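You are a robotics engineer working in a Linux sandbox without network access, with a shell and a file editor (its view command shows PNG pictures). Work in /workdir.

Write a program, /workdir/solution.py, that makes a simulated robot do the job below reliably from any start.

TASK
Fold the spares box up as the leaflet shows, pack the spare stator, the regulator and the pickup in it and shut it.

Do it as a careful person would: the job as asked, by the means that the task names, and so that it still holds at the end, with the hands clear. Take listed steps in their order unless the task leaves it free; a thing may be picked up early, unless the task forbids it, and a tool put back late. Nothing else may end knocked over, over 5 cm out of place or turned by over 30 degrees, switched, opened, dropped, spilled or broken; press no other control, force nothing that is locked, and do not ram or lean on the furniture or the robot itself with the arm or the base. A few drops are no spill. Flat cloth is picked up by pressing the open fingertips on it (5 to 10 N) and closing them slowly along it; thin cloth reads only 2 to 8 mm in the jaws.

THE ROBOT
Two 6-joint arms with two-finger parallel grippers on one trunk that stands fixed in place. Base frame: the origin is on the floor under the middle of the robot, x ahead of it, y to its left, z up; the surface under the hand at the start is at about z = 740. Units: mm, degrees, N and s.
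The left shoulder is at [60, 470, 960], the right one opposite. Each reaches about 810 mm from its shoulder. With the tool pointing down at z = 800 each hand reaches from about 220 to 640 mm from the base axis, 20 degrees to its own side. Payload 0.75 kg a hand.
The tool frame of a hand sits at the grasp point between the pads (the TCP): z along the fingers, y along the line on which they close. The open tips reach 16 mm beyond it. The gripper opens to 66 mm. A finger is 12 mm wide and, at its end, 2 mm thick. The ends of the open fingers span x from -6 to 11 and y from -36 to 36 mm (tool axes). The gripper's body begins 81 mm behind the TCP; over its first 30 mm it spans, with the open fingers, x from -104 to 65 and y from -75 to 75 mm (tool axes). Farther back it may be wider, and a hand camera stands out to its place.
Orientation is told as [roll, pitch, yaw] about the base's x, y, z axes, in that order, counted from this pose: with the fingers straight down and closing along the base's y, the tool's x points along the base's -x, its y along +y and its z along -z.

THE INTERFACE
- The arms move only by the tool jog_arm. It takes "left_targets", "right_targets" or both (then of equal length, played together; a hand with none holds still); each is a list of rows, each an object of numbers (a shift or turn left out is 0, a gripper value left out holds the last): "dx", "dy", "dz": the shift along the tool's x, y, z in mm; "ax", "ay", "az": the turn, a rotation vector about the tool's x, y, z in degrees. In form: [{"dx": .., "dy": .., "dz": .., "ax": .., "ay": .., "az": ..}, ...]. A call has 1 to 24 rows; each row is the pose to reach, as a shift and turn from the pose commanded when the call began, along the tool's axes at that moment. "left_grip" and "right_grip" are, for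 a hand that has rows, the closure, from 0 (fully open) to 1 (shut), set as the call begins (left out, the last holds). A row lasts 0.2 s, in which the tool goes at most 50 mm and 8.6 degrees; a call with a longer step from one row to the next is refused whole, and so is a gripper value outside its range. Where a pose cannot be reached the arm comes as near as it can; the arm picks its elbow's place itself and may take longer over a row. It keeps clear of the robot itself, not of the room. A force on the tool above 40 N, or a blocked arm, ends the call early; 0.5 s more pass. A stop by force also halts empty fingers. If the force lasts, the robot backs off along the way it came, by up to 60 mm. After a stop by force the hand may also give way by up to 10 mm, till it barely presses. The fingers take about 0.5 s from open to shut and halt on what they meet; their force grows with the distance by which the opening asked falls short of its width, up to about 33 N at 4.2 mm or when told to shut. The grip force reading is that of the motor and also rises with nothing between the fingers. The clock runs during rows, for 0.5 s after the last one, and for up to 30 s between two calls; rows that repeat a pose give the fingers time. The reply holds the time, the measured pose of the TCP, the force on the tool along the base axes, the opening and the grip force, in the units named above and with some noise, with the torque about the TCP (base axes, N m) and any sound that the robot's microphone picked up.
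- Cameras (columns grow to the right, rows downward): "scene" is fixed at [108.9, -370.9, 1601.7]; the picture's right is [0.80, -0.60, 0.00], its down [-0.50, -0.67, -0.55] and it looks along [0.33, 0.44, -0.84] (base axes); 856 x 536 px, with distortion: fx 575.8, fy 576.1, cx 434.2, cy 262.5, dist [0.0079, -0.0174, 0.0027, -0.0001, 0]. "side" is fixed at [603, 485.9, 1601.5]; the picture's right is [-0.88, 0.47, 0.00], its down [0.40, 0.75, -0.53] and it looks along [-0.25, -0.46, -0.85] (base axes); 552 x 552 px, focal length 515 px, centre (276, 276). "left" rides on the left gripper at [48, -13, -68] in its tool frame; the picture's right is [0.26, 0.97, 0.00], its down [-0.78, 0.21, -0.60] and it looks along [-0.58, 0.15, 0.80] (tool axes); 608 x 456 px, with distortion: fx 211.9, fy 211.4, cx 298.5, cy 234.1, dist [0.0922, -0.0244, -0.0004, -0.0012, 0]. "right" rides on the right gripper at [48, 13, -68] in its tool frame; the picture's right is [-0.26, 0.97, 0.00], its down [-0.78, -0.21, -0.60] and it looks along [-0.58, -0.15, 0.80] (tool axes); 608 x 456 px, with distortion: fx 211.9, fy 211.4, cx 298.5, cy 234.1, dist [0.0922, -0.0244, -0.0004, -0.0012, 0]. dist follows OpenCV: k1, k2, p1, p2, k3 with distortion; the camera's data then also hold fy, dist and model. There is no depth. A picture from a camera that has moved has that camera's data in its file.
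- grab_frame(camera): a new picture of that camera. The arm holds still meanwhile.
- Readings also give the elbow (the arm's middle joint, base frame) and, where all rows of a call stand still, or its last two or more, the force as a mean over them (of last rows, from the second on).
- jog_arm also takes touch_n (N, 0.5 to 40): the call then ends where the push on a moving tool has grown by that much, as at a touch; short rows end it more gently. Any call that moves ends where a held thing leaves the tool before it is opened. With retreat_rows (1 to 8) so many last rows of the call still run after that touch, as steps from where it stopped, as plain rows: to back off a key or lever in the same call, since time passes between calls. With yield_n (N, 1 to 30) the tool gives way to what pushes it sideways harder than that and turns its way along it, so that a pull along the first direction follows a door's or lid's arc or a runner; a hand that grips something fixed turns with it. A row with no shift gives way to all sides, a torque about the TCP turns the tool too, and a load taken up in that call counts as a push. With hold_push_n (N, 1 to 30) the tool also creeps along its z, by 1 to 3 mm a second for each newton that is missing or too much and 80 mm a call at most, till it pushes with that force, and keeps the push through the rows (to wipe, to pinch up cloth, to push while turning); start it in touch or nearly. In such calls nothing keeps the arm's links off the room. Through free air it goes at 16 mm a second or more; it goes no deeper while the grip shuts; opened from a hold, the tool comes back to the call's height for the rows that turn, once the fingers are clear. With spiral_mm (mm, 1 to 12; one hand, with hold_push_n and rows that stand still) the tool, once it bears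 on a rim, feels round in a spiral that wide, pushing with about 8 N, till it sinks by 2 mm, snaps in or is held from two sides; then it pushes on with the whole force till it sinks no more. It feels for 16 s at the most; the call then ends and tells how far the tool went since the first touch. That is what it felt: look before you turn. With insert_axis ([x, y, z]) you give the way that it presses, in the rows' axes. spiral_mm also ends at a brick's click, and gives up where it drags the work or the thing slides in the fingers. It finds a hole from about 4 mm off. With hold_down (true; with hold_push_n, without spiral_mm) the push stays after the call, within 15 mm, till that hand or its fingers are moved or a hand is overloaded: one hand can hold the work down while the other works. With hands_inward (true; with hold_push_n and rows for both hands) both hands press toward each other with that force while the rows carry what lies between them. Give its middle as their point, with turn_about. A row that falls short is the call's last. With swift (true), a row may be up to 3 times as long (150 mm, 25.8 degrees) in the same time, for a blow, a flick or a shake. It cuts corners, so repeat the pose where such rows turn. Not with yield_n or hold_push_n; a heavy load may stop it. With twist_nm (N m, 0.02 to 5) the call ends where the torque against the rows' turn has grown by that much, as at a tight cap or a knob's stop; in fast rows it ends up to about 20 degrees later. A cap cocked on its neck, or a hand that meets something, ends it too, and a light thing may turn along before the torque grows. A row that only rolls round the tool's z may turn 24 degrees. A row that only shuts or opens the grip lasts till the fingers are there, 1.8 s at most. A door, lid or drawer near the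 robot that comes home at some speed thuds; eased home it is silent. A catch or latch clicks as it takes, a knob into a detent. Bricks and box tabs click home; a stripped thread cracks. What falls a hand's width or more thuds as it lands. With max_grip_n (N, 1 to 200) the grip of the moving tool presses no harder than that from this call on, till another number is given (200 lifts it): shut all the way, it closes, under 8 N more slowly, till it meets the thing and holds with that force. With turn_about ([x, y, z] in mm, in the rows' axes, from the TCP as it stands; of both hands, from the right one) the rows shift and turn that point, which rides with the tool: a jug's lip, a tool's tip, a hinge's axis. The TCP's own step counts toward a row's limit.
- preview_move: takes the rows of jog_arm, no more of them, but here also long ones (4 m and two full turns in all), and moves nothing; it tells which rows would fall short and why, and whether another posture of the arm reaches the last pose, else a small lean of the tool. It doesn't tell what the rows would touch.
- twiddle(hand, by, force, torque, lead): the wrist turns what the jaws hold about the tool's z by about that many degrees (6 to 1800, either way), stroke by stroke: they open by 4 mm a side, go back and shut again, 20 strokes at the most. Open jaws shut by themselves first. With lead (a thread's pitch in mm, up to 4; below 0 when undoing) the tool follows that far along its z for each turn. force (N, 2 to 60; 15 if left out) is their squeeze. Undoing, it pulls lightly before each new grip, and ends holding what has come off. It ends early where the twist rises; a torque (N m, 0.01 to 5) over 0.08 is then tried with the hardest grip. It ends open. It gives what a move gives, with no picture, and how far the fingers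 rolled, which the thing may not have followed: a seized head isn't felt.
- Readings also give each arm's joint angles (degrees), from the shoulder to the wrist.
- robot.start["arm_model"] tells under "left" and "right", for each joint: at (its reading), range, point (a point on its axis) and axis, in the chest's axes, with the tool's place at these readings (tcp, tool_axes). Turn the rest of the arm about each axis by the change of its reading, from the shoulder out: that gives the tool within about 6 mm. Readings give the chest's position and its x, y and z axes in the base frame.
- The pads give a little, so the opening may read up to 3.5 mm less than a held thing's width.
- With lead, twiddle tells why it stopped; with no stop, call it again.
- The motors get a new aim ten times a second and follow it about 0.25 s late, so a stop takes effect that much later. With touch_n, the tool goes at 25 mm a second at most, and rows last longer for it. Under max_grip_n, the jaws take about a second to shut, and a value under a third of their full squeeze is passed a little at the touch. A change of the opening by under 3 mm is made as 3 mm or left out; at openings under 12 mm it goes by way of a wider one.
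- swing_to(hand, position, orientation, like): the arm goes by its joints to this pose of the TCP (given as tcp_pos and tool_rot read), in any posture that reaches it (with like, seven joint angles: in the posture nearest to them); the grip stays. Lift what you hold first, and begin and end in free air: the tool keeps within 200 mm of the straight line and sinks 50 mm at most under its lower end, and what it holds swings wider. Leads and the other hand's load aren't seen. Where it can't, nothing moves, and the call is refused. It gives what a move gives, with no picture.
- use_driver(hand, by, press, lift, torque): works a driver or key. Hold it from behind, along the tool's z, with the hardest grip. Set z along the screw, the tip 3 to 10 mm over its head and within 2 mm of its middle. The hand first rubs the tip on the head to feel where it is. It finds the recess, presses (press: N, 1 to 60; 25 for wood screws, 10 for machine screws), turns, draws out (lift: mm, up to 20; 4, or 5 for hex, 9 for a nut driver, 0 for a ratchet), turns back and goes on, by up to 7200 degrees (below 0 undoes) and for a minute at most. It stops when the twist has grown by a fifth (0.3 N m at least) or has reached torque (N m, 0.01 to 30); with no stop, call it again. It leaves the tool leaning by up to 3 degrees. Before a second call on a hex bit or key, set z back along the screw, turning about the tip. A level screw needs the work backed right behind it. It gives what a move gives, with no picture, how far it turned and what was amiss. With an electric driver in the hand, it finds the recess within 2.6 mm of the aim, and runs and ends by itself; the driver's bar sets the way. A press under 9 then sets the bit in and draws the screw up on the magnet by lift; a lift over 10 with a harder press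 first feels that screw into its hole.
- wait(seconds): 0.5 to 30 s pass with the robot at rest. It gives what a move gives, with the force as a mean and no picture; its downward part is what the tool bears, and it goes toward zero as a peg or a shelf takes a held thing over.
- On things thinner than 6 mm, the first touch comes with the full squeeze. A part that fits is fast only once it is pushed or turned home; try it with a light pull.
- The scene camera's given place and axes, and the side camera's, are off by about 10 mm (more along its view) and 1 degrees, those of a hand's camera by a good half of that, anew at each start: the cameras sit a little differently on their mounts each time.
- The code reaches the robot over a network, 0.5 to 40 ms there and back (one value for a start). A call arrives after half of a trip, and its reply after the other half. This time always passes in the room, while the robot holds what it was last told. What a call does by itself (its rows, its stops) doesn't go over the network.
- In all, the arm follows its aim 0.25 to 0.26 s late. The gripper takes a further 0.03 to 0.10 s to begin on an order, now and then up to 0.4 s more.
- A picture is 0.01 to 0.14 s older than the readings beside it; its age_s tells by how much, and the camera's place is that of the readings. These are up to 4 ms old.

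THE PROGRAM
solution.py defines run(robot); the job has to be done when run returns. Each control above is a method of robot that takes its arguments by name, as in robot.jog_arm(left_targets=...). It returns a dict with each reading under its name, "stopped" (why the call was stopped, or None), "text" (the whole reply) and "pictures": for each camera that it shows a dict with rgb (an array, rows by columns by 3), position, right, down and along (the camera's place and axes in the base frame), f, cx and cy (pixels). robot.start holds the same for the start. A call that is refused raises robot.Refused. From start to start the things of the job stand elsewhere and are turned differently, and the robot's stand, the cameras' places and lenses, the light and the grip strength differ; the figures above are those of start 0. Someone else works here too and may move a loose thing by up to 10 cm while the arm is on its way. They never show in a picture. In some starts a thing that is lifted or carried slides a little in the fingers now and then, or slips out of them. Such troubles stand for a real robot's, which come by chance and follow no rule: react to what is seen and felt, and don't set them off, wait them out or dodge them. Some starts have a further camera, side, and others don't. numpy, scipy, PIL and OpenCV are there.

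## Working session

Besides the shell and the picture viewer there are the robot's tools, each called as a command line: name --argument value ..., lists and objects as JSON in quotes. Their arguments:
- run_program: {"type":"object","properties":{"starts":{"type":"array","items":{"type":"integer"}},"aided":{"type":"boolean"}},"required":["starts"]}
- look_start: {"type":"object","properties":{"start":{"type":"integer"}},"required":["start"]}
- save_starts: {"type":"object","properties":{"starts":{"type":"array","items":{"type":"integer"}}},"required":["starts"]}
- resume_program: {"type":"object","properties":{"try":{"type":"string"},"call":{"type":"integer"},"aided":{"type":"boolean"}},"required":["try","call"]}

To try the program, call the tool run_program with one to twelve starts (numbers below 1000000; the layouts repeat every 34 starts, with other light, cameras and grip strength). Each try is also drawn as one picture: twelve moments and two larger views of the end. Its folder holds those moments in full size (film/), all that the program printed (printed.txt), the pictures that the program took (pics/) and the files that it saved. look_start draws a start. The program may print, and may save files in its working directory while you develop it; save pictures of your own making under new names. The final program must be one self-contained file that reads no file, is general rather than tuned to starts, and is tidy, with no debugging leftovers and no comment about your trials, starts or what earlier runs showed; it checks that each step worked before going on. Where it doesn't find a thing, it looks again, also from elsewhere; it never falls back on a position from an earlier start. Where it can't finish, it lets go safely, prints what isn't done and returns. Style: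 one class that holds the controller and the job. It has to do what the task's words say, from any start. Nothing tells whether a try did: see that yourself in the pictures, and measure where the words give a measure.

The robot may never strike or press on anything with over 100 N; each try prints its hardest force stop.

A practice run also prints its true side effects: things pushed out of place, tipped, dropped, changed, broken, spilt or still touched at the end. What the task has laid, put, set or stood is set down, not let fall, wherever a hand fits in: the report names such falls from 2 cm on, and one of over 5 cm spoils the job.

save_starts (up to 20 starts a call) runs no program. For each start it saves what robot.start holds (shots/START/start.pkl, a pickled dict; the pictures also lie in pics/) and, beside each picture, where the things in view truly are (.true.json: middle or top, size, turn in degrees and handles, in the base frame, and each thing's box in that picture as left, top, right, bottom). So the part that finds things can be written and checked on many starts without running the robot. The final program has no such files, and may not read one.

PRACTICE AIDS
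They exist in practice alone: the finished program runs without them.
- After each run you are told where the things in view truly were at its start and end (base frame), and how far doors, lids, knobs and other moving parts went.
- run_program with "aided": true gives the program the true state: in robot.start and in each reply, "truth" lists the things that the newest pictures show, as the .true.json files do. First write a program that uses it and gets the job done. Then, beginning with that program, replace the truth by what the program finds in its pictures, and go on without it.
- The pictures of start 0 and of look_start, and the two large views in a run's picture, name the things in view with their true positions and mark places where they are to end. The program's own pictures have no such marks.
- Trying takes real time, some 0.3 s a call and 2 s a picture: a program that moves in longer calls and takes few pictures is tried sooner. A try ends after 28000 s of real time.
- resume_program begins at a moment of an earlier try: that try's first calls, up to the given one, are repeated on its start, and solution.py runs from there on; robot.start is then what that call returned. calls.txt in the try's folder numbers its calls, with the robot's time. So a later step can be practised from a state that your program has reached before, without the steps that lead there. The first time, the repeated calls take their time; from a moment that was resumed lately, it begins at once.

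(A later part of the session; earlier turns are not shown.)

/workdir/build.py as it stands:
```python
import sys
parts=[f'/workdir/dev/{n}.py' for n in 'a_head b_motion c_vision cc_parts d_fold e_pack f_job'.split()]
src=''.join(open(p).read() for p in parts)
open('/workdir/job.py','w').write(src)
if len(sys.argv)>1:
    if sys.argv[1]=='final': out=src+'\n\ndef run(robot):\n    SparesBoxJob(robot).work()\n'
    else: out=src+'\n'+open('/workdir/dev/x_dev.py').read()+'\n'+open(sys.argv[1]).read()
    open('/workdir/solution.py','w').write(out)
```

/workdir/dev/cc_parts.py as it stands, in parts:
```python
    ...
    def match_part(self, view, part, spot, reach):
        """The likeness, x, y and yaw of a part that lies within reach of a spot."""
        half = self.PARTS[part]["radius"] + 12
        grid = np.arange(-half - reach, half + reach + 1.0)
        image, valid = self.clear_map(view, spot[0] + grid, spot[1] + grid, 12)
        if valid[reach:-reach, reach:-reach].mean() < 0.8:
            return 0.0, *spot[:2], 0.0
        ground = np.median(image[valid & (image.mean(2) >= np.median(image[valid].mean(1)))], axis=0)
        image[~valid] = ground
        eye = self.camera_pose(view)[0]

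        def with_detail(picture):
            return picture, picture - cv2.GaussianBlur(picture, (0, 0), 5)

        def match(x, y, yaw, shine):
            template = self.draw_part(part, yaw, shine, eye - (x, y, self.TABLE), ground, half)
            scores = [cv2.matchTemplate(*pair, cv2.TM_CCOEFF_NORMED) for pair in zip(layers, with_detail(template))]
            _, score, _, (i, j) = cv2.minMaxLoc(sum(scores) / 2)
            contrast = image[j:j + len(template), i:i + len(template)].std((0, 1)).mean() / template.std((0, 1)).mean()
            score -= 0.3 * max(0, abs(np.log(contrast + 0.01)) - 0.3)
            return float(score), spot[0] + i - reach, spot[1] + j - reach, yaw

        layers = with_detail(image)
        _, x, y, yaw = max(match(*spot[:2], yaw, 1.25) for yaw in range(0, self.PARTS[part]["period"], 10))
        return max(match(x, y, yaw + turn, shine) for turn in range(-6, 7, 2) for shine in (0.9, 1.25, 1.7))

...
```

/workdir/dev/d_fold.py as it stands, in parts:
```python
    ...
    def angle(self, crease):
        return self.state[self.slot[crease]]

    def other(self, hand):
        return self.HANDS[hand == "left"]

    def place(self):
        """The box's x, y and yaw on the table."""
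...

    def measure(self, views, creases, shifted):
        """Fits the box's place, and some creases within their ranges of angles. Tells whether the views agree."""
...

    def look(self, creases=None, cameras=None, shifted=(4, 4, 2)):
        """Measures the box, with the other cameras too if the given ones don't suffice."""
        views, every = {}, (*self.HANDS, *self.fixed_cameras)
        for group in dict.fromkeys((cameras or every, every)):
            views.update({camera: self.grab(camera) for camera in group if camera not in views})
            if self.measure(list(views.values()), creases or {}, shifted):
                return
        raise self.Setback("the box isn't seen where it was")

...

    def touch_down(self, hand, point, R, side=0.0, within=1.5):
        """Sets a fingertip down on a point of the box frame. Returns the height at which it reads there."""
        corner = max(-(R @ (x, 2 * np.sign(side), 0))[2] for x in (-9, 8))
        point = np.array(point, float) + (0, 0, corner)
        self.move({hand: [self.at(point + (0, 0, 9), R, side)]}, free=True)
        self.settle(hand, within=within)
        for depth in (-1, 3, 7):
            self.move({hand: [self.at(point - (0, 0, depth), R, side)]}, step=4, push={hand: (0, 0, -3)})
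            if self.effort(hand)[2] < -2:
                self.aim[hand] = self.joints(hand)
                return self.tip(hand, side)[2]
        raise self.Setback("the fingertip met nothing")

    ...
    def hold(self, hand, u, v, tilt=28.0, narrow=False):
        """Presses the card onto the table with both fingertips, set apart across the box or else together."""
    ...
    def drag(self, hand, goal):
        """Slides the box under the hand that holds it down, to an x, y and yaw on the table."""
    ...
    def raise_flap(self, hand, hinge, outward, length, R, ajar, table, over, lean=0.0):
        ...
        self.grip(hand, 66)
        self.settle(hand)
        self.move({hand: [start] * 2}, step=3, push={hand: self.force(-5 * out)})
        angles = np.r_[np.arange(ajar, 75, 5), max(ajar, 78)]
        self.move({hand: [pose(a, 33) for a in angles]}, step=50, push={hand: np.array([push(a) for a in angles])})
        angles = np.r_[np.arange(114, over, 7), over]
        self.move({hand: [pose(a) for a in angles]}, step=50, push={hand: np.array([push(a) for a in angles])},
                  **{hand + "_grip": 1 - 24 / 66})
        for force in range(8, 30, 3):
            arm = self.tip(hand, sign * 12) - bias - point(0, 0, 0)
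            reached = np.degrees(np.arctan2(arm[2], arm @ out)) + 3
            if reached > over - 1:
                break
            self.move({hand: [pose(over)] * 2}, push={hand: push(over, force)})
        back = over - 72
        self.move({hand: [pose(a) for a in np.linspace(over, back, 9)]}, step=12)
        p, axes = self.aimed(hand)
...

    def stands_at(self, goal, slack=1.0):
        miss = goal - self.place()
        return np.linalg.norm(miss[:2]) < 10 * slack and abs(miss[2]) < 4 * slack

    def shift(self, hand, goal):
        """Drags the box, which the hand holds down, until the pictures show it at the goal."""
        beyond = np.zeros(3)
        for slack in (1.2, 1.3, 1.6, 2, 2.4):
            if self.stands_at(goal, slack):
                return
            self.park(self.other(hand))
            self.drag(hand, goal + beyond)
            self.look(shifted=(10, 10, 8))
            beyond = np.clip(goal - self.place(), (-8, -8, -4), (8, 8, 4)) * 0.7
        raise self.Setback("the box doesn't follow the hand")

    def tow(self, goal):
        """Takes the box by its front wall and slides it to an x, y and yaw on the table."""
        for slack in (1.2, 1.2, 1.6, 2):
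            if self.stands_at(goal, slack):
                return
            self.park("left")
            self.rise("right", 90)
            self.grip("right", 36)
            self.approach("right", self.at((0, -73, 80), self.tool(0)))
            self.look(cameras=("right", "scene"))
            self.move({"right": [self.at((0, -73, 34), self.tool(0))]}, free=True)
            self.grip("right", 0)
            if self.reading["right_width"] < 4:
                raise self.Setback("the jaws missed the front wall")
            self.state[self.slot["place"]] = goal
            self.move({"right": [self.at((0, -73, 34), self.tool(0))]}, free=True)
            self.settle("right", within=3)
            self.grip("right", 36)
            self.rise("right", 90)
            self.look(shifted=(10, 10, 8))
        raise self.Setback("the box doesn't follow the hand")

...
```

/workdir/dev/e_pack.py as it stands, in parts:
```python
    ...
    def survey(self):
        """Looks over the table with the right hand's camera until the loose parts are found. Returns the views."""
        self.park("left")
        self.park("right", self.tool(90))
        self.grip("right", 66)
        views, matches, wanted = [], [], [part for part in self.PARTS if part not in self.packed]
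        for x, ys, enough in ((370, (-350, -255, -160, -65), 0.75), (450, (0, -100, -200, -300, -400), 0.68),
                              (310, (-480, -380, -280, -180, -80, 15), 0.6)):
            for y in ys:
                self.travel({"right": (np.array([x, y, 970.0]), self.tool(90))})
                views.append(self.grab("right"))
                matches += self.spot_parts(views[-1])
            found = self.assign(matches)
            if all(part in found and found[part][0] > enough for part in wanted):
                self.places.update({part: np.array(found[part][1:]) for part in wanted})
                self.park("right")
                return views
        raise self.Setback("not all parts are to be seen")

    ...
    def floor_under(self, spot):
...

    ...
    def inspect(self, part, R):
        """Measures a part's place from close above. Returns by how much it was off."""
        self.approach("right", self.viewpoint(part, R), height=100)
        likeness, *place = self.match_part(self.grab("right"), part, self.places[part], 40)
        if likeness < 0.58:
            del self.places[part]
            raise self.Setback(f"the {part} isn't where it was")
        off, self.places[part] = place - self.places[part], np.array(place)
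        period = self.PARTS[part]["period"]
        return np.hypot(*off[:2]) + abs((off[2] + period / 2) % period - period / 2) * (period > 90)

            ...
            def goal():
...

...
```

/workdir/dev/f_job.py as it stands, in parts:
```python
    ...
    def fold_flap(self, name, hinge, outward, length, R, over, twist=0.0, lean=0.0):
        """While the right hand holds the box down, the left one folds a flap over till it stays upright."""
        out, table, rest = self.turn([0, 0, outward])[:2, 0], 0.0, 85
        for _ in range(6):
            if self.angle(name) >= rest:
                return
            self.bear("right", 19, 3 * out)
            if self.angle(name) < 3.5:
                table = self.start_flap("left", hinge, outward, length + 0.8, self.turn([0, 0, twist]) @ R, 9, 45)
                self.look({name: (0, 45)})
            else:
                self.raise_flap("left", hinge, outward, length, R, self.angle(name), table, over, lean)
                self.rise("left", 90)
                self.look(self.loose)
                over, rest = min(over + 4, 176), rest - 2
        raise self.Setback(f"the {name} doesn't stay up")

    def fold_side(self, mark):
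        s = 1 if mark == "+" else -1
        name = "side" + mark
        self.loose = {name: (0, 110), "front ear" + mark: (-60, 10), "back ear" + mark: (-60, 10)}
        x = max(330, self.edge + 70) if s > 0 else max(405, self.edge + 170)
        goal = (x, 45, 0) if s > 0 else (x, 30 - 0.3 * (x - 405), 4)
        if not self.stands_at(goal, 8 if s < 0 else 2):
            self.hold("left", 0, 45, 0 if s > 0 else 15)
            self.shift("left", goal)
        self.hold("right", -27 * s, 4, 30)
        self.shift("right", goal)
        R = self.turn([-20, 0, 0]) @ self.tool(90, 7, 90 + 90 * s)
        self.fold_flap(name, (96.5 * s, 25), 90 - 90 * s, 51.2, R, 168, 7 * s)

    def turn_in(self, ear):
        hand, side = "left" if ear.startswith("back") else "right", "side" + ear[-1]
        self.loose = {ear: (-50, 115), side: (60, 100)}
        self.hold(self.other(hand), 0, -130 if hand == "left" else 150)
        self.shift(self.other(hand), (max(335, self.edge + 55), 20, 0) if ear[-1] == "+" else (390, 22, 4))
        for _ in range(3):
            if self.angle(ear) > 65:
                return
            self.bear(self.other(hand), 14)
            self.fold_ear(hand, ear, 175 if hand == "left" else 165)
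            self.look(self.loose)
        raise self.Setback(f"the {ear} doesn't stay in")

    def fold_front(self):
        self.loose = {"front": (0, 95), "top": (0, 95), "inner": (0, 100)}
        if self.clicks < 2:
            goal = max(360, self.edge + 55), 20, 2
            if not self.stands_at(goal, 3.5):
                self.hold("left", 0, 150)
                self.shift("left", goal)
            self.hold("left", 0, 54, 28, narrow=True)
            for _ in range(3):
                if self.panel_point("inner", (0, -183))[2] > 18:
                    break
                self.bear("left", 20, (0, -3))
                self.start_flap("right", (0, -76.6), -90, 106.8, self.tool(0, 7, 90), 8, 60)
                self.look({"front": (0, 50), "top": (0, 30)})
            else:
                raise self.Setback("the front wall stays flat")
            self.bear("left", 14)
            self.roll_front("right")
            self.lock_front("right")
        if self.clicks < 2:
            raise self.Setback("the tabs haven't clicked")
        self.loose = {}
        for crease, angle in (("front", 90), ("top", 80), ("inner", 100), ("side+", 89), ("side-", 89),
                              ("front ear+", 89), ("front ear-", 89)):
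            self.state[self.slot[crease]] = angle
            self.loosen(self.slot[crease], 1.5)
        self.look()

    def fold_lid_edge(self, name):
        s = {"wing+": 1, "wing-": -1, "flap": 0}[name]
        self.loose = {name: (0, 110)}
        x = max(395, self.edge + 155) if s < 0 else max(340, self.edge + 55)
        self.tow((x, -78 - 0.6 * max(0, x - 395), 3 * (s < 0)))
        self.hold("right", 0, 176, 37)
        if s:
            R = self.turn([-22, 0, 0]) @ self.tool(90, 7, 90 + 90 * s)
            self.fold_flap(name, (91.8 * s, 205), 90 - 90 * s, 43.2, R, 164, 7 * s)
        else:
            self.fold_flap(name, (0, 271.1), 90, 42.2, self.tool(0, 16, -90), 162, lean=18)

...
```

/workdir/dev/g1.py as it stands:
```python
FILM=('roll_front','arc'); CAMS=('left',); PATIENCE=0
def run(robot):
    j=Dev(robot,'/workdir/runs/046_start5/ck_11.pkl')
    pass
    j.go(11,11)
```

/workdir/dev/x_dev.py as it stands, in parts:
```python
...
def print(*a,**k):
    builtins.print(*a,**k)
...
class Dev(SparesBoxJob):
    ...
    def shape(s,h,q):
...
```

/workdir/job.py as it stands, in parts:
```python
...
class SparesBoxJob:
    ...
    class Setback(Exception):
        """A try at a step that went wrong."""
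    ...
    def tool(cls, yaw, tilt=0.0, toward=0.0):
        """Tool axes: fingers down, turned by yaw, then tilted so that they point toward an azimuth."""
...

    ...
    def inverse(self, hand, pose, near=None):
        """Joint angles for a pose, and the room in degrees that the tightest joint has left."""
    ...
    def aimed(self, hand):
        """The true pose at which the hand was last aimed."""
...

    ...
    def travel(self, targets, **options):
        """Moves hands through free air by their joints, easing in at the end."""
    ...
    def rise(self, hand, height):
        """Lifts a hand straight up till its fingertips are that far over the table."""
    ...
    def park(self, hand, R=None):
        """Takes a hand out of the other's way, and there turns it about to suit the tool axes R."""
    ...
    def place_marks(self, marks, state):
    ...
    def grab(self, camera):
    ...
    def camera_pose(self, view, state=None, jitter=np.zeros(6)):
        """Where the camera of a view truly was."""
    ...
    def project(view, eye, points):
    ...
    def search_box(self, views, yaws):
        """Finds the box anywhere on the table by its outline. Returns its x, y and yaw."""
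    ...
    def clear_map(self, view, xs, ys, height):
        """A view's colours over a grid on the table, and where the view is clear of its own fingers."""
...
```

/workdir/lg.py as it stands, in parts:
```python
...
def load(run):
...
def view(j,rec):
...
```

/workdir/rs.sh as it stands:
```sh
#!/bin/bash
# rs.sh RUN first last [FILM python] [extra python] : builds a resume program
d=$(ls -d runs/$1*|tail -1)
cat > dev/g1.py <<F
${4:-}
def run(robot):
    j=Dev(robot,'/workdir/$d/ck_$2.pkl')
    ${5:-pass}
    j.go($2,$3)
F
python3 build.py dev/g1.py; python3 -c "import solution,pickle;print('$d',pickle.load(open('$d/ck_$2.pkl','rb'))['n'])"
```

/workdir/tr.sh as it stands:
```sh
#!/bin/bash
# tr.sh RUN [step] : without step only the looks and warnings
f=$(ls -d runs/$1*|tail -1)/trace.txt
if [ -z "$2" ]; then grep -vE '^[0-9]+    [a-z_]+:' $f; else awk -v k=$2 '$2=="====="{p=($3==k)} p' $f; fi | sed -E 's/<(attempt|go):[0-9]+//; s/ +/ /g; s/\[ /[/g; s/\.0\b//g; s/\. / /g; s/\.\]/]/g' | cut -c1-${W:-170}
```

```bash
cd /workdir; W=150 ./tr.sh 049_start17 | cut -c1-150 | grep -vE "L (hold|start_flap|fold_ear|tow)|mount" | head -120
```

```text
0 ===== 0 find the blank () 0 55:28
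30 L calibrate:1370 4 829 0.94 [479.4 234.1 6.5] [483, 232] 6 
30 ===== 1 find the parts () 42.2 56:07
40 S pickup 0.90 [359 -29] err -3,-3,-1 tilt 0 | regulator 0.88 [323 -111] err -4,-4,1 tilt 0 | stator 0.87 [538 -61] err -1,1,2 tilt 0
41 edge 234 vacant 73 [300 -270] [580 -250]
41 ===== 2 move the regulator out of the way ('regulator',) 88.5 56:46
45 P regulator 0.85 [323 -107] err -4,0,-1 tilt 0
51 # ['stopped in row 13 (right hand): the held thing left the tool; the commanded pose is now the measured one']
>> Trying to move the regulator out of the way: stopped in row 13 (right hand): the held thing left the tool; the commanded pose is now the measured o
51 LETGO None
59 L relocate:869 4 915 0.94 [479.8 234.4 6.5] [483, 232] 6 
59 L relocate:869 4 914 0.93 [480.1 234.6 6.5] [483, 232] 6 
69 S pickup 0.90 [361 -28] err -1,-2,1 tilt 0 | regulator 0.88 [339 -196] err -2,-2,0 tilt 0 | stator 0.87 [539 -61] err 0,1,0 tilt 0
74 P regulator 0.85 [337 -193] err -4,1,0 tilt 0
83 ===== 3 move the stator out of the way ('stator',) 165.1 57:46
89 P stator 0.84 [538 -59] err -1,3,0 tilt 0
102 ===== 4 move the pickup out of the way ('pickup',) 191 57:59
109 P pickup 0.87 [359 -24] err -3,2,-1 tilt 0
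119 ===== 5 raise the far side ('+',) 220.2 58:14
140 L shift:1048<fold_side:1400 4 631 0.85 [331.4 42.9 -1.1] [335, 42] -1 
174 L fold_flap:1384<fold_side:1404 4 543 0.66 [331.9 45.2 -0.8] [335, 44] -1 side+=16/17
179 ! raise_flap:990<fold_flap:1386 ['left'] {'hands': 6}
180 ! raise_flap:992<fold_flap:1386 ['left'] {'hands': 8}
181 ! raise_flap:999<fold_flap:1386 ['left'] {'hands': 9}
182 ! raise_flap:999<fold_flap:1386 ['left'] {'hands': 9}
183 ! raise_flap:999<fold_flap:1386 ['left'] {'hands': 9}
184 ! raise_flap:999<fold_flap:1386 ['left'] {'hands': 9}
185 ! raise_flap:999<fold_flap:1386 ['left'] {'hands': 10}
186 ! raise_flap:999<fold_flap:1386 ['left'] {'hands': 10}
187 ! raise_flap:999<fold_flap:1386 ['left'] {'hands': 10}
188 ! raise_flap:999<fold_flap:1386 ['left'] {'hands': 10}
189 ! raise_flap:1001<fold_flap:1386 ['left'] {'hands': 9}
196 L fold_flap:1388<fold_side:1404 4 681 0.72 [331.2 45.1 0 ] [334, 44] 0 side+=94/94 front ear+=-43/-43 back ear+=-40/-43
196 ===== 6 raise the near side ('-',) 326.8 59:29
213 L shift:1048<fold_side:1402 4 669 0.77 [400.9 33.5 2.6] [403, 32] 2 
230 L fold_flap:1384<fold_side:1404 4 588 0.7 [401.5 32.3 2.2] [404, 31] 2 side-=16/15
231 ! approach:316<raise_flap:985 ['left'] {'plat': 9}
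233 ! settle:337<raise_flap:987 ['left'] {'plat': 9}
234 ! settle:337<raise_flap:987 ['left'] {'plat': 9}
235 ! settle:337<raise_flap:987 ['left'] {'plat': 9}
254 L fold_flap:1388<fold_side:1404 4 665 0.68 [401.9 28.7 2.1] [404, 27] 2 side-=96/95 front ear-=-44/-44 back ear-=-43/-44
254 ===== 7 turn the ears in ('back ear-',) 394.1 00:27
281 L turn_in:1416 4 632 0.64 [393.7 25.6 4.4] [396, 24] 4 back ear-=91/89 side-=92/90
281 ===== 8 turn the ears in ('back ear+',) 436.5 01:04
290 L shift:1048<turn_in:1410 4 574 0.64 [344.5 21.4 -0.9] [347, 20] -1 
309 L turn_in:1416 4 603 0.69 [345.8 18 -1.7] [348, 16] -2 back ear+=91/90 side+=89/90
309 ===== 9 turn the ears in ('front ear+',) 477 01:45
342 L turn_in:1416 4 620 0.69 [350.3 13.2 -1 ] [353, 12] -1 front ear+=87/86 side+=90/89
342 ===== 10 turn the ears in ('front ear-',) 530.1 02:23
351 L shift:1048<turn_in:1410 4 703 0.74 [387.3 21.5 2.4] [389, 20] 2 
369 L turn_in:1416 4 703 0.68 [379.2 23 -0.1] [381, 21] 0 front ear-=87/87 side-=90/90
369 ===== 11 roll the front wall over and lock it () 572.2 02:59
396 L fold_front:1432 4 551 0.66 [378.9 23.7 -0.1] [381, 22] -1 front=17/16 top=3/8
406 T [382, 22, 741] 0 0 side-=90 side+=89 front ear-=90 front ear+=90 back ear-=89 back ear+=89 front=91 top=39 inner=12
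408 T [382, 22, 741] 0 0 top=65
410 T [382, 22, 741] 0 0 top=98 inner=15
412 T [382, 22, 741] 0 0 inner=39
416 T [382, 22, 741] 0 0 front=89 top=76 inner=94
418 T [382, 22, 741] 0 0 top=70 inner=106
420 T [382, 22, 741] 0 0 inner=108
422 T [382, 22, 741] 0 0 top=79 inner=102
424 T [382, 23, 741] 0 0 
425 # ['heard: click, click']
426 T [382, 23, 741] 0 0 top=81 inner=100
428 T [382, 23, 741] 0 0 
434 L fold_front:1445 4 495 0.63 [380.2 25 0.3] [382, 23] 0 
434 ===== 12 fold the lid's flap and wings ('flap',) 649.2 04:03
473 L fold_flap:1384<fold_lid_edge:1457 4 601 0.71 [337.3 -81.4 -0.7] [339, -84] -1 flap=2/2
489 L fold_flap:1384<fold_lid_edge:1457 4 536 0.67 [333.7 -88.1 -1.1] [335, -91] -1 flap=17/18
506 L fold_flap:1388<fold_lid_edge:1457 4 610 0.69 [330.8 -93.7 -1.8] [332, -95] -2 flap=86/86
506 ===== 13 fold the lid's flap and wings ('wing+',) 732.5 05:11
549 L fold_flap:1384<fold_lid_edge:1455 4 563 0.62 [342.6 -76.6 -0.1] [344, -78] -1 wing+=25/27
563 L fold_flap:1388<fold_lid_edge:1455 4 541 0.61 [343.2 -76.3 0.1] [344, -77] 0 wing+=87/88
563 ===== 14 fold the lid's flap and wings ('wing-',) 801.4 06:06
595 ! touch_down:877<start_flap:947 ['left'] {'plat': 9}
596 ! settle:337<touch_down:878 ['left'] {'plat': 9}
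597 ! touch_down:880<start_flap:947 ['left'] {'plat': 8}
598 ! touch_down:880<start_flap:947 ['left'] {'plat': 8}
599 ! start_flap:950<fold_flap:1383 ['left'] {'plat': 10}
607 L fold_flap:1384<fold_lid_edge:1455 4 583 0.67 [389.4 -85.3 0 ] [390, -87] 0 wing-=44/18
612 ! raise_flap:990<fold_flap:1386 ['left'] {'hands': 10}
613 ! raise_flap:992<fold_flap:1386 ['left'] {'hands': 1}
614 ! raise_flap:1001<fold_flap:1386 ['left'] {'hands': 1}
621 L fold_flap:1388<fold_lid_edge:1455 4 655 0.72 [385.4 -88.9 0.1] [386, -90] 0 wing-=17/18
622 ! approach:316<raise_flap:985 ['left'] {'plat': 8}
624 ! settle:337<raise_flap:987 ['left'] {'plat': 8}
625 ! settle:337<raise_flap:987 ['left'] {'plat': 8}
626 ! settle:337<raise_flap:987 ['left'] {'plat': 8}
628 ! raise_flap:990<fold_flap:1386 ['left'] {'hands': 9}
629 ! raise_flap:992<fold_flap:1386 ['left'] {'hands': 0}
630 ! raise_flap:1001<fold_flap:1386 ['left'] {'hands': -1}
637 L fold_flap:1388<fold_lid_edge:1455 4 623 0.72 [383.3 -92.8 0.3] [384, -94] 0 wing-=89/88
637 ===== 15 raise the back wall () 889.9 07:19
681 L fold_back:1474 4 560 0.63 [392.7 -77.6 2.2] [393, -79] 2 back=-1/0 lid=21/20
695 L fold_back:1479 4 286 0.49 [398.6 -83 -1.8] [399, -86] -2 back=34/35 lid=45/44
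695 ===== 16 pack the stator ('stator',) 978.3 08:28
701 P stator 0.72 [542 -264] err 0,2,0 tilt 0
708 L pack:1297 2 79 0.39 [396.6 -83.5 -1.9] [398, -86] -2 
718 P stator 0.58 [356 -82] err -2,2,-22 tilt 0
>> Trying to pack the stator: the stator isn't where it was.
718 LETGO None
726 L relocate:869 4 297 0.54 [398.3 -82.4 -1.8] [399, -86] -2 
726 L relocate:869 4 298 0.54 [398.3 -82.4 -1.8] [399, -86] -2 
737 S pickup 0.91 [443 -251] err 1,2,0 tilt 0 | regulator 0.82 [344 -263] err 1,-1,0 tilt 0 | stator 0.63 [359 -81] err 1,3,-20 tilt 0
>> Trying to pack the stator: the right arm can't reach [450 0 970].
737 LETGO None
744 L relocate:869 4 517 0.59 [398.5 -82.1 -1.7] [399, -86] -2 
744 L relocate:869 4 516 0.59 [398.6 -81.9 -1.7] [399, -86] -2 
753 S pickup 0.91 [444 -251] err 2,2,0 tilt 0 | regulator 0.82 [344 -263] err 1,-1,2 tilt 0 | stator 0.63 [359 -82] err 1,2,-22 tilt 0
>> Trying to pack the stator: the right arm can't reach [450 0 970].
753 LETGO None
>> GAVE UP 16 enough 753
```

```bash
cd /workdir; grep " S " runs/049_start0/trace.txt | head -2; W=150 ./tr.sh 049_start9 | grep -vE "mount" | awk '$1>100' | head -60
```

```text
40 S pickup 0.92 [ 545. -206.] err -1,-1,-2 tilt 0 | stator 0.86 [ 427. -230.] err 1,2,1 tilt 0 | regulator 0.64 [ 300. -239.] err -2,-1,-2 tilt 0
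56 S pickup 0.92 [ 546. -206.] err 0,-1,2 tilt 0 | stator 0.86 [ 427. -232.] err 1,0,1 tilt 0 | regulator 0.63 [ 300. -240.] err -2,-2,-2 tilt 0
108 L hold:902<fold_side:1401 2 211 0.51 [333.8 44.7 -3.8] [332, 47] -3 
119 L start_flap:946<fold_flap:1383 2 236 0.82 [334.3 45.4 -3.9] [332, 48] -3 
135 L fold_flap:1384<fold_side:1404 4 483 0.61 [333.4 45.3 -3.6] [332, 48] -3 side+=14/18
153 # ['stops so far: 1, the hardest at 41 N', 'stopped in row 2 (left hand): the force on the tool passed its limit at 41 N (the readings are from af
>> Trying to raise the far side: stopped in row 2 (left hand): the force on the tool passed its limit at 41 N (the readings are from after the stop); 
153 LETGO None
165 L relocate:869 4 760 0.74 [332.7 41.6 -2.7] [331, 44] -2 side+=94/94 front ear+=-43/-43 back ear+=-40/-43
165 L relocate:869 4 745 0.73 [333 41.6 -2.7] [331, 44] -2 side+=94/94 front ear+=-44/-43 back ear+=-40/-43
170 L hold:902<fold_side:1401 2 186 0.44 [333.9 41.6 -2.6] [331, 44] -2 
174 ===== 6 raise the near side ('-',) 272.2 58:46
180 L hold:902<fold_side:1401 2 223 0.47 [336.2 45 -2.8] [334, 48] -2 
193 L shift:1048<fold_side:1402 4 730 0.8 [413.4 30 -0.2] [411, 34] 0 
199 L start_flap:946<fold_flap:1383 2 211 0.89 [413.7 30.3 -0.2] [411, 34] 0 
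210 L fold_flap:1384<fold_side:1404 4 700 0.74 [414.5 29.3 -0.6] [412, 34] 0 side-=13/14
226 # ['stops so far: 2, the hardest at 41 N', 'stopped in row 2 (left hand): the force on the tool passed its limit at 40 N (the readings are from af
>> Trying to raise the near side: stopped in row 2 (left hand): the force on the tool passed its limit at 40 N (the readings are from after the stop);
226 LETGO None
238 L relocate:869 4 957 0.82 [417.1 27.6 -0.6] [415, 32] 0 side-=93/95 front ear-=-44/-44 back ear-=-42/-44
238 L relocate:869 4 957 0.82 [417 27.6 -0.6] [415, 32] 0 side-=93/95 front ear-=-44/-44 back ear-=-41/-44
243 L hold:902<fold_side:1401 2 363 0.73 [417 27.5 -0.6] [415, 32] 0 
247 ===== 7 turn the ears in ('back ear-',) 363.1 59:56
253 L hold:902<turn_in:1409 2 421 0.74 [417.3 28.2 -0.6] [415, 33] 0 
264 L shift:1048<turn_in:1410 4 730 0.78 [403.5 17.7 -1.9] [401, 22] -1 
271 L shift:1048<turn_in:1410 FAILED 4 144 0.15 [382.6 24.4 6.7] [400, 22] -1 
>> Trying to turn the ears in: the box isn't seen where it was.
271 LETGO None
280 L relocate:869 4 890 0.8 [401.1 15.9 -2 ] [399, 20] -1 back ear-=-41/-44 side-=93/95
280 L relocate:869 4 904 0.82 [401.1 15.9 -2 ] [399, 20] -1 back ear-=-41/-44 side-=93/95
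285 L hold:902<turn_in:1409 2 428 0.76 [401.1 15.7 -2 ] [399, 20] -1 
297 L shift:1048<turn_in:1410 4 757 0.82 [401 17.3 -1.6] [399, 22] -1 
304 L shift:1048<turn_in:1410 FAILED 4 180 0.2 [383.5 24.8 7.1] [399, 25] 0 
>> Trying to turn the ears in: the box isn't seen where it was.
304 LETGO None
>> GAVE UP 7 enough 304
```

```bash
cd /workdir; W=150 ./tr.sh 049_start9 5 | awk '$1>138 && $1<156'; W=150 ./tr.sh 049_start17 6 | awk '$1>236 && $1<250'| grep -v '!';  W=150 ./tr.sh 049_start9 7 | awk '$1>253 && $1<272'; cd runs/049_start17/pics; ls | tail -42 | grep png | tr '\n' ' '
```

```text
143 raise_flap:988<fold_flap:1386 l tip [109.5 16 13.1] miss [2.7 6 -4.3] F [10 -3 -1] w 65.9
144 raise_flap:990<fold_flap:1386 l tip [68.3 16.2 44.2] miss [5.5 4.4 -0.9] F [7 -3 -3] w 65.9
145 raise_flap:992<fold_flap:1386 l tip [54.7 21.4 29.8] miss [-9.1 4 -12.6] F [2 0 18] w 24.4
146 raise_flap:999<fold_flap:1386 l tip [53.3 21.7 27.6] miss [-7.7 3.7 -10.5] F [1 -1 17] w 24.4
147 raise_flap:999<fold_flap:1386 l tip [51.5 21.7 25.2] miss [-5.9 3.7 -8 ] F [4 -4 19] w 24.8
148 raise_flap:999<fold_flap:1386 l tip [48.6 21.9 19.9] miss [-3 3.5 -2.8] F [7 -5 17] w 25.5
149 raise_flap:999<fold_flap:1386 l tip [48.2 22.1 19 ] miss [-2.6 3.3 -1.9] F [6 -3 24] w 25.2
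150 raise_flap:999<fold_flap:1386 l tip [48.1 22.2 19 ] miss [-2.5 3.2 -1.9] F [3 -5 26] w 25.5
151 raise_flap:999<fold_flap:1386 l tip [48.1 22.5 18.6] miss [-2.5 2.9 -1.5] F [8 -6 32] w 25.2
152 raise_flap:999<fold_flap:1386 l tip [47.9 22.6 18.5] miss [-2.4 2.8 -1.4] F [5 -5 35] w 25.5
153 # ['stops so far: 1, the hardest at 41 N', 'stopped in row 2 (left hand): the force on the tool passed its limit at 41 N (the readings are from af
153 LETGO None
154 let_go:1514<let_go:1651 l tip [57 37.5 89.2] miss [-2.5 3.3 -6.1] F [2 -2 -2] w 24.4
237 raise_flap:988<fold_flap:1386 l tip [-113.4 22.1 7.5] miss [1.8 -0.6 -0 ] F [-9 5 3] w 65.9
238 raise_flap:990<fold_flap:1386 l tip [-68.7 20.7 42.7] miss [-5 -0.2 -0.8] F [-6 4 2] w 65.9
239 raise_flap:992<fold_flap:1386 l tip [-50.2 24.3 25.5] miss [4.6 1.1 -9.6] F [-12 15 27] w 25.6
240 raise_flap:999<fold_flap:1386 l tip [-46.9 24.2 18.7] miss [1.3 1.2 -2.8] F [-7 7 21] w 24.8
241 raise_flap:999<fold_flap:1386 l tip [-46.9 24.2 18.6] miss [1.4 1.3 -2.7] F [-6 7 22] w 24.8
242 raise_flap:999<fold_flap:1386 l tip [-46.9 24.2 18.4] miss [1.4 1.3 -2.5] F [-7 5 23] w 24.8
243 raise_flap:999<fold_flap:1386 l tip [-46.8 24.1 18.3] miss [1.2 1.3 -2.4] F [-8 4 26] w 25.2
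244 raise_flap:999<fold_flap:1386 l tip [-46.7 23.9 18.1] miss [1.1 1.5 -2.2] F [-7 4 32] w 25.2
245 raise_flap:999<fold_flap:1386 l tip [-46.7 23.9 18 ] miss [1.1 1.5 -2.1] F [-8 2 32] w 25.2
246 raise_flap:999<fold_flap:1386 l tip [-46.8 23.9 17.8] miss [1.2 1.5 -2 ] F [-8 2 37] w 24.8
247 raise_flap:999<fold_flap:1386 l tip [-46.9 24 17.7] miss [1.3 1.4 -1.8] F [-9 2 39] w 24.8
248 raise_flap:1001<fold_flap:1386 l tip [-81.8 23.5 40.9] miss [-1.1 1.9 -0.1] F [3 -4 -2] w 24.1
249 raise_flap:1003<fold_flap:1386 l tip [-89.4 24.3 75.2] miss [-0.2 1 0.7] F [1 -1 -2] w 24.1
254 touch_down:877<hold:903 r tip [-0.9 -131.6 12.4] miss [1 1.6 3.4] F [-2 -1 0] w 65.9
255 touch_down:880<hold:903 r tip [-2.2 -131.1 5.6] miss [2.2 1 2.2] F [-2 -3 5] w 65.9
256 bear:890<hold:904 r tip [-2.5 -130.9 5 ] miss [0.4 -0.2 0.5] F [2 4 13] w 65.9
257 bear:890<drag:909 r tip [-2.5 -130.7 5.1] miss [0 -0.2 -0 ] F [0 1 16] w 65.9
258 drag:922<shift:1047 r tip [-22.7 -137.5 5.3] miss [3.7 0.5 -0.2] F [6 4 10] w 65.1
259 drag:922<shift:1047 r tip [0.3 -131.3 5 ] miss [4.7 0.7 0.1] F [-10 -3 20] w 65.9
260 bear:890<drag:927 r tip [-4 -132.4 5.7] miss [1.5 1.5 -0.7] F [5 4 6] w 65.5
264 L shift:1048<turn_in:1410 4 730 0.78 [403.5 17.7 -1.9] [401, 22] -1 
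265 bear:890<drag:909 r tip [-5.9 -129.8 5.7] miss [1.4 1 -0 ] F [3 4 6] w 65.5
266 drag:922<shift:1047 r tip [-7.5 -123.2 5.4] miss [2.1 0.7 0.3] F [-3 -8 17] w 65.9
267 bear:890<drag:927 r tip [-6.5 -129.6 6 ] miss [0.7 -0.3 -0.6] F [3 4 8] w 65.5
271 L shift:1048<turn_in:1410 FAILED 4 144 0.15 [382.6 24.4 6.7] [400, 22] -1 
271 LETGO None
733_side.png 739_right.png 745_right.png 746_scene.png 756_right.png 761_left.png 762_right.png 763_scene.png 764_side.png 769_right.png 771_right.png 773_right.png 775_right.png 780_left.png 781_right.png 782_scene.png 783_side.png 786_right.png 788_right.png 790_right.png 792_right.png 
```

```bash
cd /workdir; cat > ov.py <<'E'
from lg import *
# ov.py RUN n1 n2 ... : views with the model's edges (state at the time of the next view)
j,log,views=load(sys.argv[1]); ims=[]
W=int(sys.argv[2])
for n in map(int,sys.argv[3:]):
    k=[i for i,r in enumerate(views) if r[0]<=n][-1]; r=views[k]; v=view(j,r); im=v['rgb'][:,:,::-1].copy()
    eye=j.camera_pose(v); P,_=j.place_marks(j.marks,j.state); px=j.project(v,eye,P); ok=(P-eye[0])@eye[1][:,2]>20
    for p in px[ok][::2]:
        if 0<=p[0]<im.shape[1] and 0<=p[1]<im.shape[0]: im[int(p[1]),int(p[0])]=(0,0,255)
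    if v['camera'] not in j.HANDS:
        c=np.clip(px[ok].mean(0).astype(int),(160,120),(im.shape[1]-160,im.shape[0]-120)); im=im[c[1]-120:c[1]+120,c[0]-160:c[0]+160]
    im=cv2.resize(im,(W,W*3//4),interpolation=cv2.INTER_CUBIC); cv2.putText(im,f"{r[0]} {v['camera']}",(3,16),0,.55,(0,255,255),2); ims.append(im)
c=2 if len(ims) in(2,4) else min(3,len(ims))
ims+=[0*ims[0]]*(-len(ims)%c)
cv2.imwrite('m.png',np.vstack([np.hstack(ims[i:i+c]) for i in range(0,len(ims),c)]))
E
python3 ov.py 049_start17 500 604 605 606 607 708 718
```

```text
(no output)
```

View /workdir/m.png

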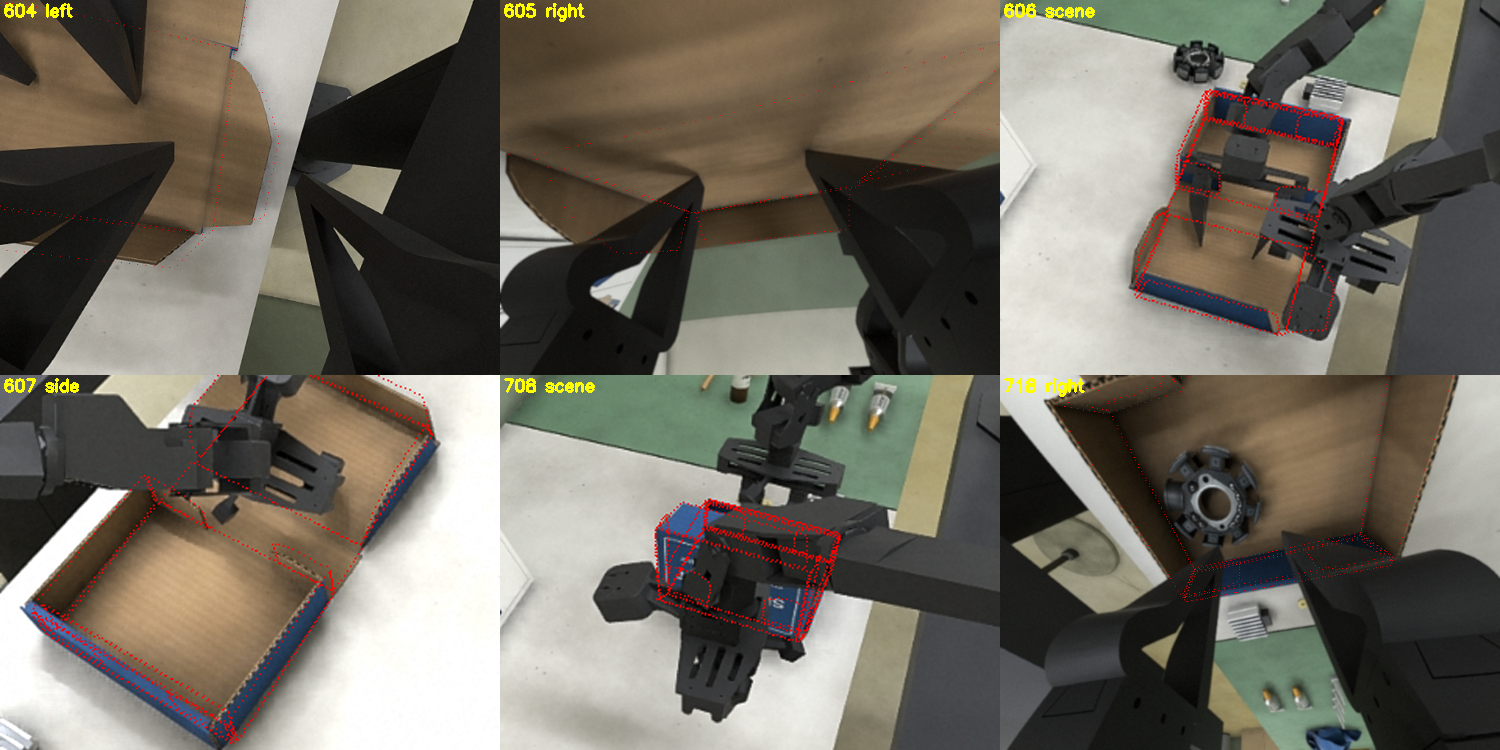

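```bash
cd /workdir; python3 - <<'E'
p='dev/cc_parts.py'; s=open(p).read()
s=s.replace('''        image[~valid] = ground
        eye =''','''        if ground[0] > 1.25 * ground[2]:  # On card, its shading is wiped out and the part is lit up.
            red, green, blue = np.moveaxis(image + 0.02, -1, 0)
            valid &= ((red < 1.3 * blue) | (green > 0.89 * red)) & (blue < 1.5 * red)
            image, ground = image * 0.6 / ground[0], np.full(3, 0.9)
        image[~valid] = ground
        eye =''')
open(p,'w').write(s)

p='dev/d_fold.py'; s=open(p).read()
a=s.index('    def look('); b=s.index('    def touch_down')
s=s[:a]+'''    def search(self, views, creases):
        """Finds the box in some views wherever it now is. Tells whether they agree."""
        before = self.state.copy(), self.cov.copy()
        for _ in range(2):
            self.state[self.slot["place"]] = self.search_box(views, self.place()[2] + np.arange(-45, 46, 3.0))
        if self.measure(views, creases, (15, 15, 6)) and self.measure(views, creases, (4, 4, 2)):
            return True
        self.state, self.cov = before
        return False

    def look(self, creases=None, cameras=None, shifted=(4, 4, 2), anywhere=False):
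        """Measures the box, with the other cameras too if the given ones don't suffice."""
        views, every = {}, (*self.HANDS, *self.fixed_cameras)
        for group in dict.fromkeys((cameras or every, every)):
            views.update({camera: self.grab(camera) for camera in group if camera not in views})
            if self.measure(list(views.values()), creases or {}, shifted):
                return
        if not (anywhere and self.search(list(views.values()), {})):
            raise self.Setback("the box isn't seen where it was")

    def relocate(self):
        """With the hands free, finds the box wherever it now is."""
        for hand in (None, *self.HANDS):
            if hand:
                self.travel({hand: (np.array([350.0, 90 if hand == "left" else -130, 990]), self.aimed(hand)[1])})
            views = [self.grab(camera) for camera in (*self.HANDS, *self.fixed_cameras)]
            if hand:
                self.park(hand)
            if self.search(views, self.loose):
                return
        raise self.Setback("the box isn't to be seen")

'''+s[b:]
s=s.replace("for force in range(8, 30, 3):","for force in range(8, 21, 3):")
a=s.index('    def stands_at('); b=s.index('    def tow(')
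s=s[:a]+'''    def stands_at(self, goal, slack=1.0):
        miss = goal - self.place()
        return np.linalg.norm(miss[:2]) < 10 * slack and abs(miss[2]) < 4 * slack

    def shift(self, hand, goal):
        """Drags the box, which the hand holds down, until the pictures show it at the goal."""
        steers = abs(self.holds[hand][1]) < 100
        beyond = np.zeros(3)
        for slack in np.array([1.2, 1.3, 1.6, 2, 2.4]) + 0.4 * (not steers):
            if self.stands_at(goal, slack):
                return
            self.park(self.other(hand))
            aim = goal + beyond
            if not steers:
                aim[2] = np.clip(aim[2], self.place()[2] - 2, self.place()[2] + 2)
            self.drag(hand, aim)
            self.look(shifted=(10, 10, 8), anywhere=True)
            beyond = np.clip(goal - self.place(), (-8, -8, -4), (8, 8, 4)) * 0.7
        raise self.Setback("the box doesn't follow the hand")

    def bring_near(self, goal, reach, turn):
        """Drags the box by its floor to the goal, unless it is within that reach and turn of it."""
        miss = goal - self.place()
        if np.linalg.norm(miss[:2]) > reach or abs(miss[2]) > turn:
            self.hold("left", 0, 45, 15 * (self.angle("side+") > 45))
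            self.shift("left", goal)

'''+s[b:]
s=s.replace('''            self.rise("right", 90)
            self.look(shifted=(10, 10, 8))''','''            self.rise("right", 90)
            self.look(shifted=(10, 10, 8), anywhere=True)''')
open(p,'w').write(s)

p='dev/f_job.py'; s=open(p).read()
s=s.replace('self.look({name: (0, 45)})','self.look({name: (0, 27)})')
s=s.replace("51.2, R, 168, 7 * s","51.2, R, 160, 7 * s").replace("min(over + 4, 176)","min(over + 4, 172)")
s=s.replace('''        if not self.stands_at(goal, 8 if s < 0 else 2):
            self.hold("left", 0, 45, 0 if s > 0 else 15)
            self.shift("left", goal)
''','''        self.bring_near(goal, *((20, 8) if s > 0 else (95, 20)))
''')
s=s.replace('''        self.hold(self.other(hand), 0, -130 if hand == "left" else 150)
        self.shift(self.other(hand), (max(335, self.edge + 55), 20, 0) if ear[-1] == "+" else (390, 22, 4))
''','''        goal = (max(335, self.edge + 55), 20, 0) if ear[-1] == "+" else (395, 25, 3)
        self.bring_near(goal, 90, 9)
        self.hold(self.other(hand), 0, -130 if hand == "left" else 150)
        self.shift(self.other(hand), goal)
''')
s=s.replace('''            goal = max(360, self.edge + 55), 20, 2
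            if not self.stands_at(goal, 3.5):
                self.hold("left", 0, 150)
                self.shift("left", goal)
''','''            self.bring_near((max(365, self.edge + 55), 20, 2), 45, 12)
''')
open(p,'w').write(s)

p='dev/e_pack.py'; s=open(p).read()
s=s.replace('''0.75), (450, (0, -100, -200, -300, -400), 0.68),
                              (310, (-480, -380, -280, -180, -80, 15), 0.6)):
            for y in ys:
                self.travel({"right": (np.array([x, y, 970.0]), self.tool(90))})''','''0.7), (430, (-85, -190, -295, -400), 0.63),
                              (310, (-480, -380, -280, -180, -80, 0), 0.57)):
            for y in ys:
                self.travel({"right": (np.array([x, y, 970.0]), self.tool(90))})''')
open(p,'w').write(s)
E
python3 build.py; cat > t25.py <<'E'
from lg import *
j,log,views=load('049_start17')
for r in views:
    if r[0]>=718 and r[1]['camera']=='right':
        v=view(j,r); c=r[4]['spare stator']; print(r[0],np.array(j.match_part(v,'stator',c['centre'][:2],24))-(0,*c['centre'][:2],c['yaw']%45))
for p in ((430,-85),(310,0),(310,-480),(370,-65)): print(j.inverse('right',(np.array([*p,970.]),j.tool(90)))[1])
E
python3 t25.py; W=150 ./tr.sh 049_start17 14 | awk '$1>621'| grep -vE "L |settle"; W=150 ./tr.sh 049_start17 16 | awk '$1<719'
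```

```text
718 [ 0.57 -3.    2.    0.  ]
724 [  0.   0.   0. -20.]
731 [  0.5  -1.    6.  -20. ]
733 [  0.61   0.     5.   -22.  ]
735 [ 0.65 -1.    5.    0.  ]
737 [0.63 0.   3.   2.  ]
742 [  0.52   0.     6.   -20.  ]
747 [  0.46   0.     5.   -20.  ]
749 [  0.6   0.    5.  -22. ]
751 [0.64 0.   5.   0.  ]
753 [0.63 0.   2.   0.  ]
12.133008276837188
12.885706944935919
51.985369928291675
23.242506999183263
622 bear:890<fold_flap:1381 r tip [-5.2 174.5 8.2] miss [3.2 3 -0.2] F [7 7 16] w 64.4
622 ! approach:316<raise_flap:985 ['left'] {'plat': 8}
628 raise_flap:988<fold_flap:1386 l tip [-104.8 201.2 6.6] miss [5.5 0.5 1 ] F [-13 8 11] w 65.9
628 ! raise_flap:990<fold_flap:1386 ['left'] {'hands': 9}
629 raise_flap:990<fold_flap:1386 l tip [-65.5 199.8 34.8] miss [-1.9 0.2 -0.5] F [-6 3 3] w 65.9
629 ! raise_flap:992<fold_flap:1386 ['left'] {'hands': 0}
630 raise_flap:992<fold_flap:1386 l tip [-50.5 205 12.2] miss [1.8 0.4 2.2] F [-2 1 4] w 24.5
630 ! raise_flap:1001<fold_flap:1386 ['left'] {'hands': -1}
631 raise_flap:1001<fold_flap:1386 l tip [-81.2 205.1 31.7] miss [2.3 0.4 1.4] F [2 -2 -2] w 24.5
632 raise_flap:1003<fold_flap:1386 l tip [-86.4 205.3 67.8] miss [0.5 0.1 0.3] F [-1 1 -2] w 24.5
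695 ===== 16 pack the stator ('stator',) 978.3 08:28
701 P stator 0.72 [542 -264] err 0,2,0 tilt 0
703 pick:1227<pack:1284 r tip [173.8 -174.6 9 ] miss [0.1 -1 -0 ] F [0 1 1] w 43.9
705 pack:1294 r tip [172.2 -175.7 76.3] miss [1.7 0 4.6] F [2 2 -4] w 26.3
708 L pack:1297 2 79 0.39 [396.6 -83.5 -1.9] [398, -86] -2 
709 pack:1298 r tip [-15.1 1.3 71.1] miss [2 0.8 0.9] F [1 -0 -0] w 25.9
712 put:1244<pack:1300 r tip [-12.8 1.5 24.2] miss [-0.3 0.5 -0.2] F [-0 0 -1] w 25.9
713 put:1246<pack:1300 r tip [-13.4 -0.2 17.4] miss [0.3 2.2 -4.4] F [-4 -5 12] w 25.9
715 put:1250<pack:1300 r tip [-12.4 1.2 49.1] miss [-1.7 -1.5 -4.8] F [-0 1 -2] w 38.2
718 P stator 0.58 [356 -82] err -2,2,-22 tilt 0
718 LETGO None
```

```bash
cd /workdir; sed -i 's/self.hold("right", 0, 176, 37)/self.hold("right", -20 * s, 174, 37)/' dev/f_job.py; cat > t25.py <<'E'
from lg import *
j,log,views=load('049_start17'); ims=[]
om=cv2.matchTemplate; last=[]
def mt(a,b,m): last.append((a,b)); return om(a,b,m)
cv2.matchTemplate=mt
for r in views:
    if r[0] in(701,718,733,737) and r[1]['camera']=='right':
        v=view(j,r); c=r[4]['spare stator']; j.match_part(v,'stator',c['centre'][:2],24)
        a=last[-2][0]; g=np.arange(-76,77.); raw=j.clear_map(v,c['centre'][0]+g,c['centre'][1]+g,12)[0]
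        ims.append(cv2.resize(np.clip(np.vstack([raw,a])*230,0,255).astype(np.uint8)[:,:,::-1],None,fx=2,fy=2))
cv2.imwrite('m.png',np.hstack(ims))
E
python3 t25.py
```

```text
(no output)
```

View /workdir/m.png

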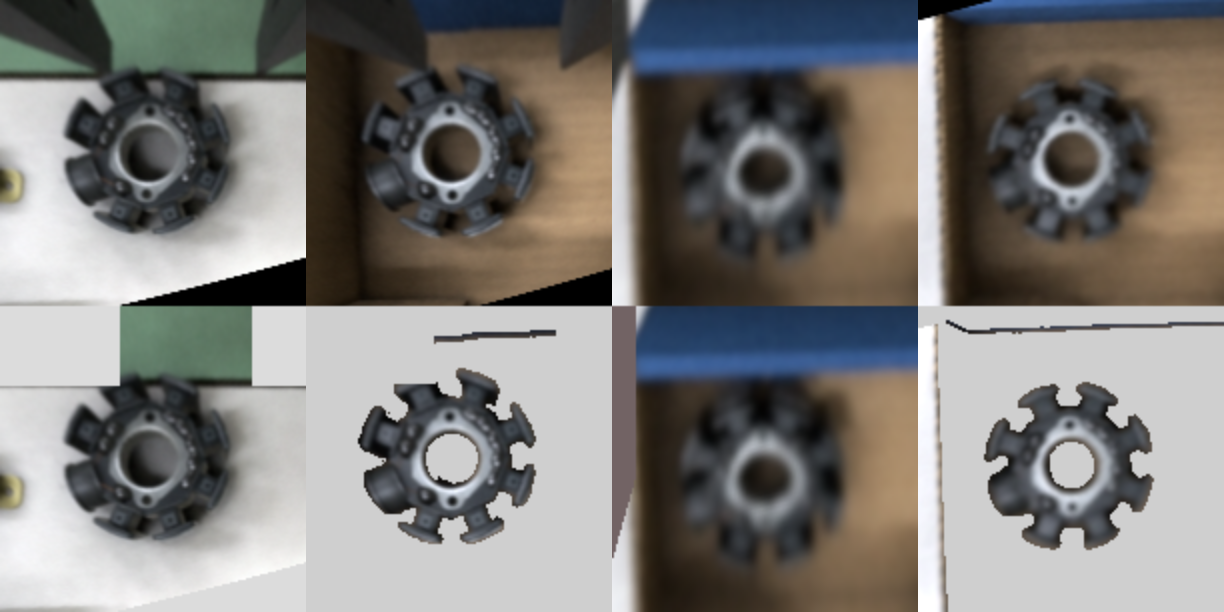

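```bash
cd /workdir; python3 - <<'E'
p='dev/cc_parts.py'; s=open(p).read()
a=s.index('        if ground[0] > 1.25'); b=s.index('        image[~valid] = ground')
s=s[:a]+s[b:]
open(p,'w').write(s)
p='dev/e_pack.py'; s=open(p).read()
s=s.replace("if likeness < 0.58:","if likeness < (0.42 if self.floor_under(place) > self.TABLE else 0.56):")
open(p,'w').write(s)
E
./rs.sh 049_start17 16 19 "FILM=('close_lid',); CAMS=('scene',); PATIENCE=2"
```

```text
runs/049_start17 695
```

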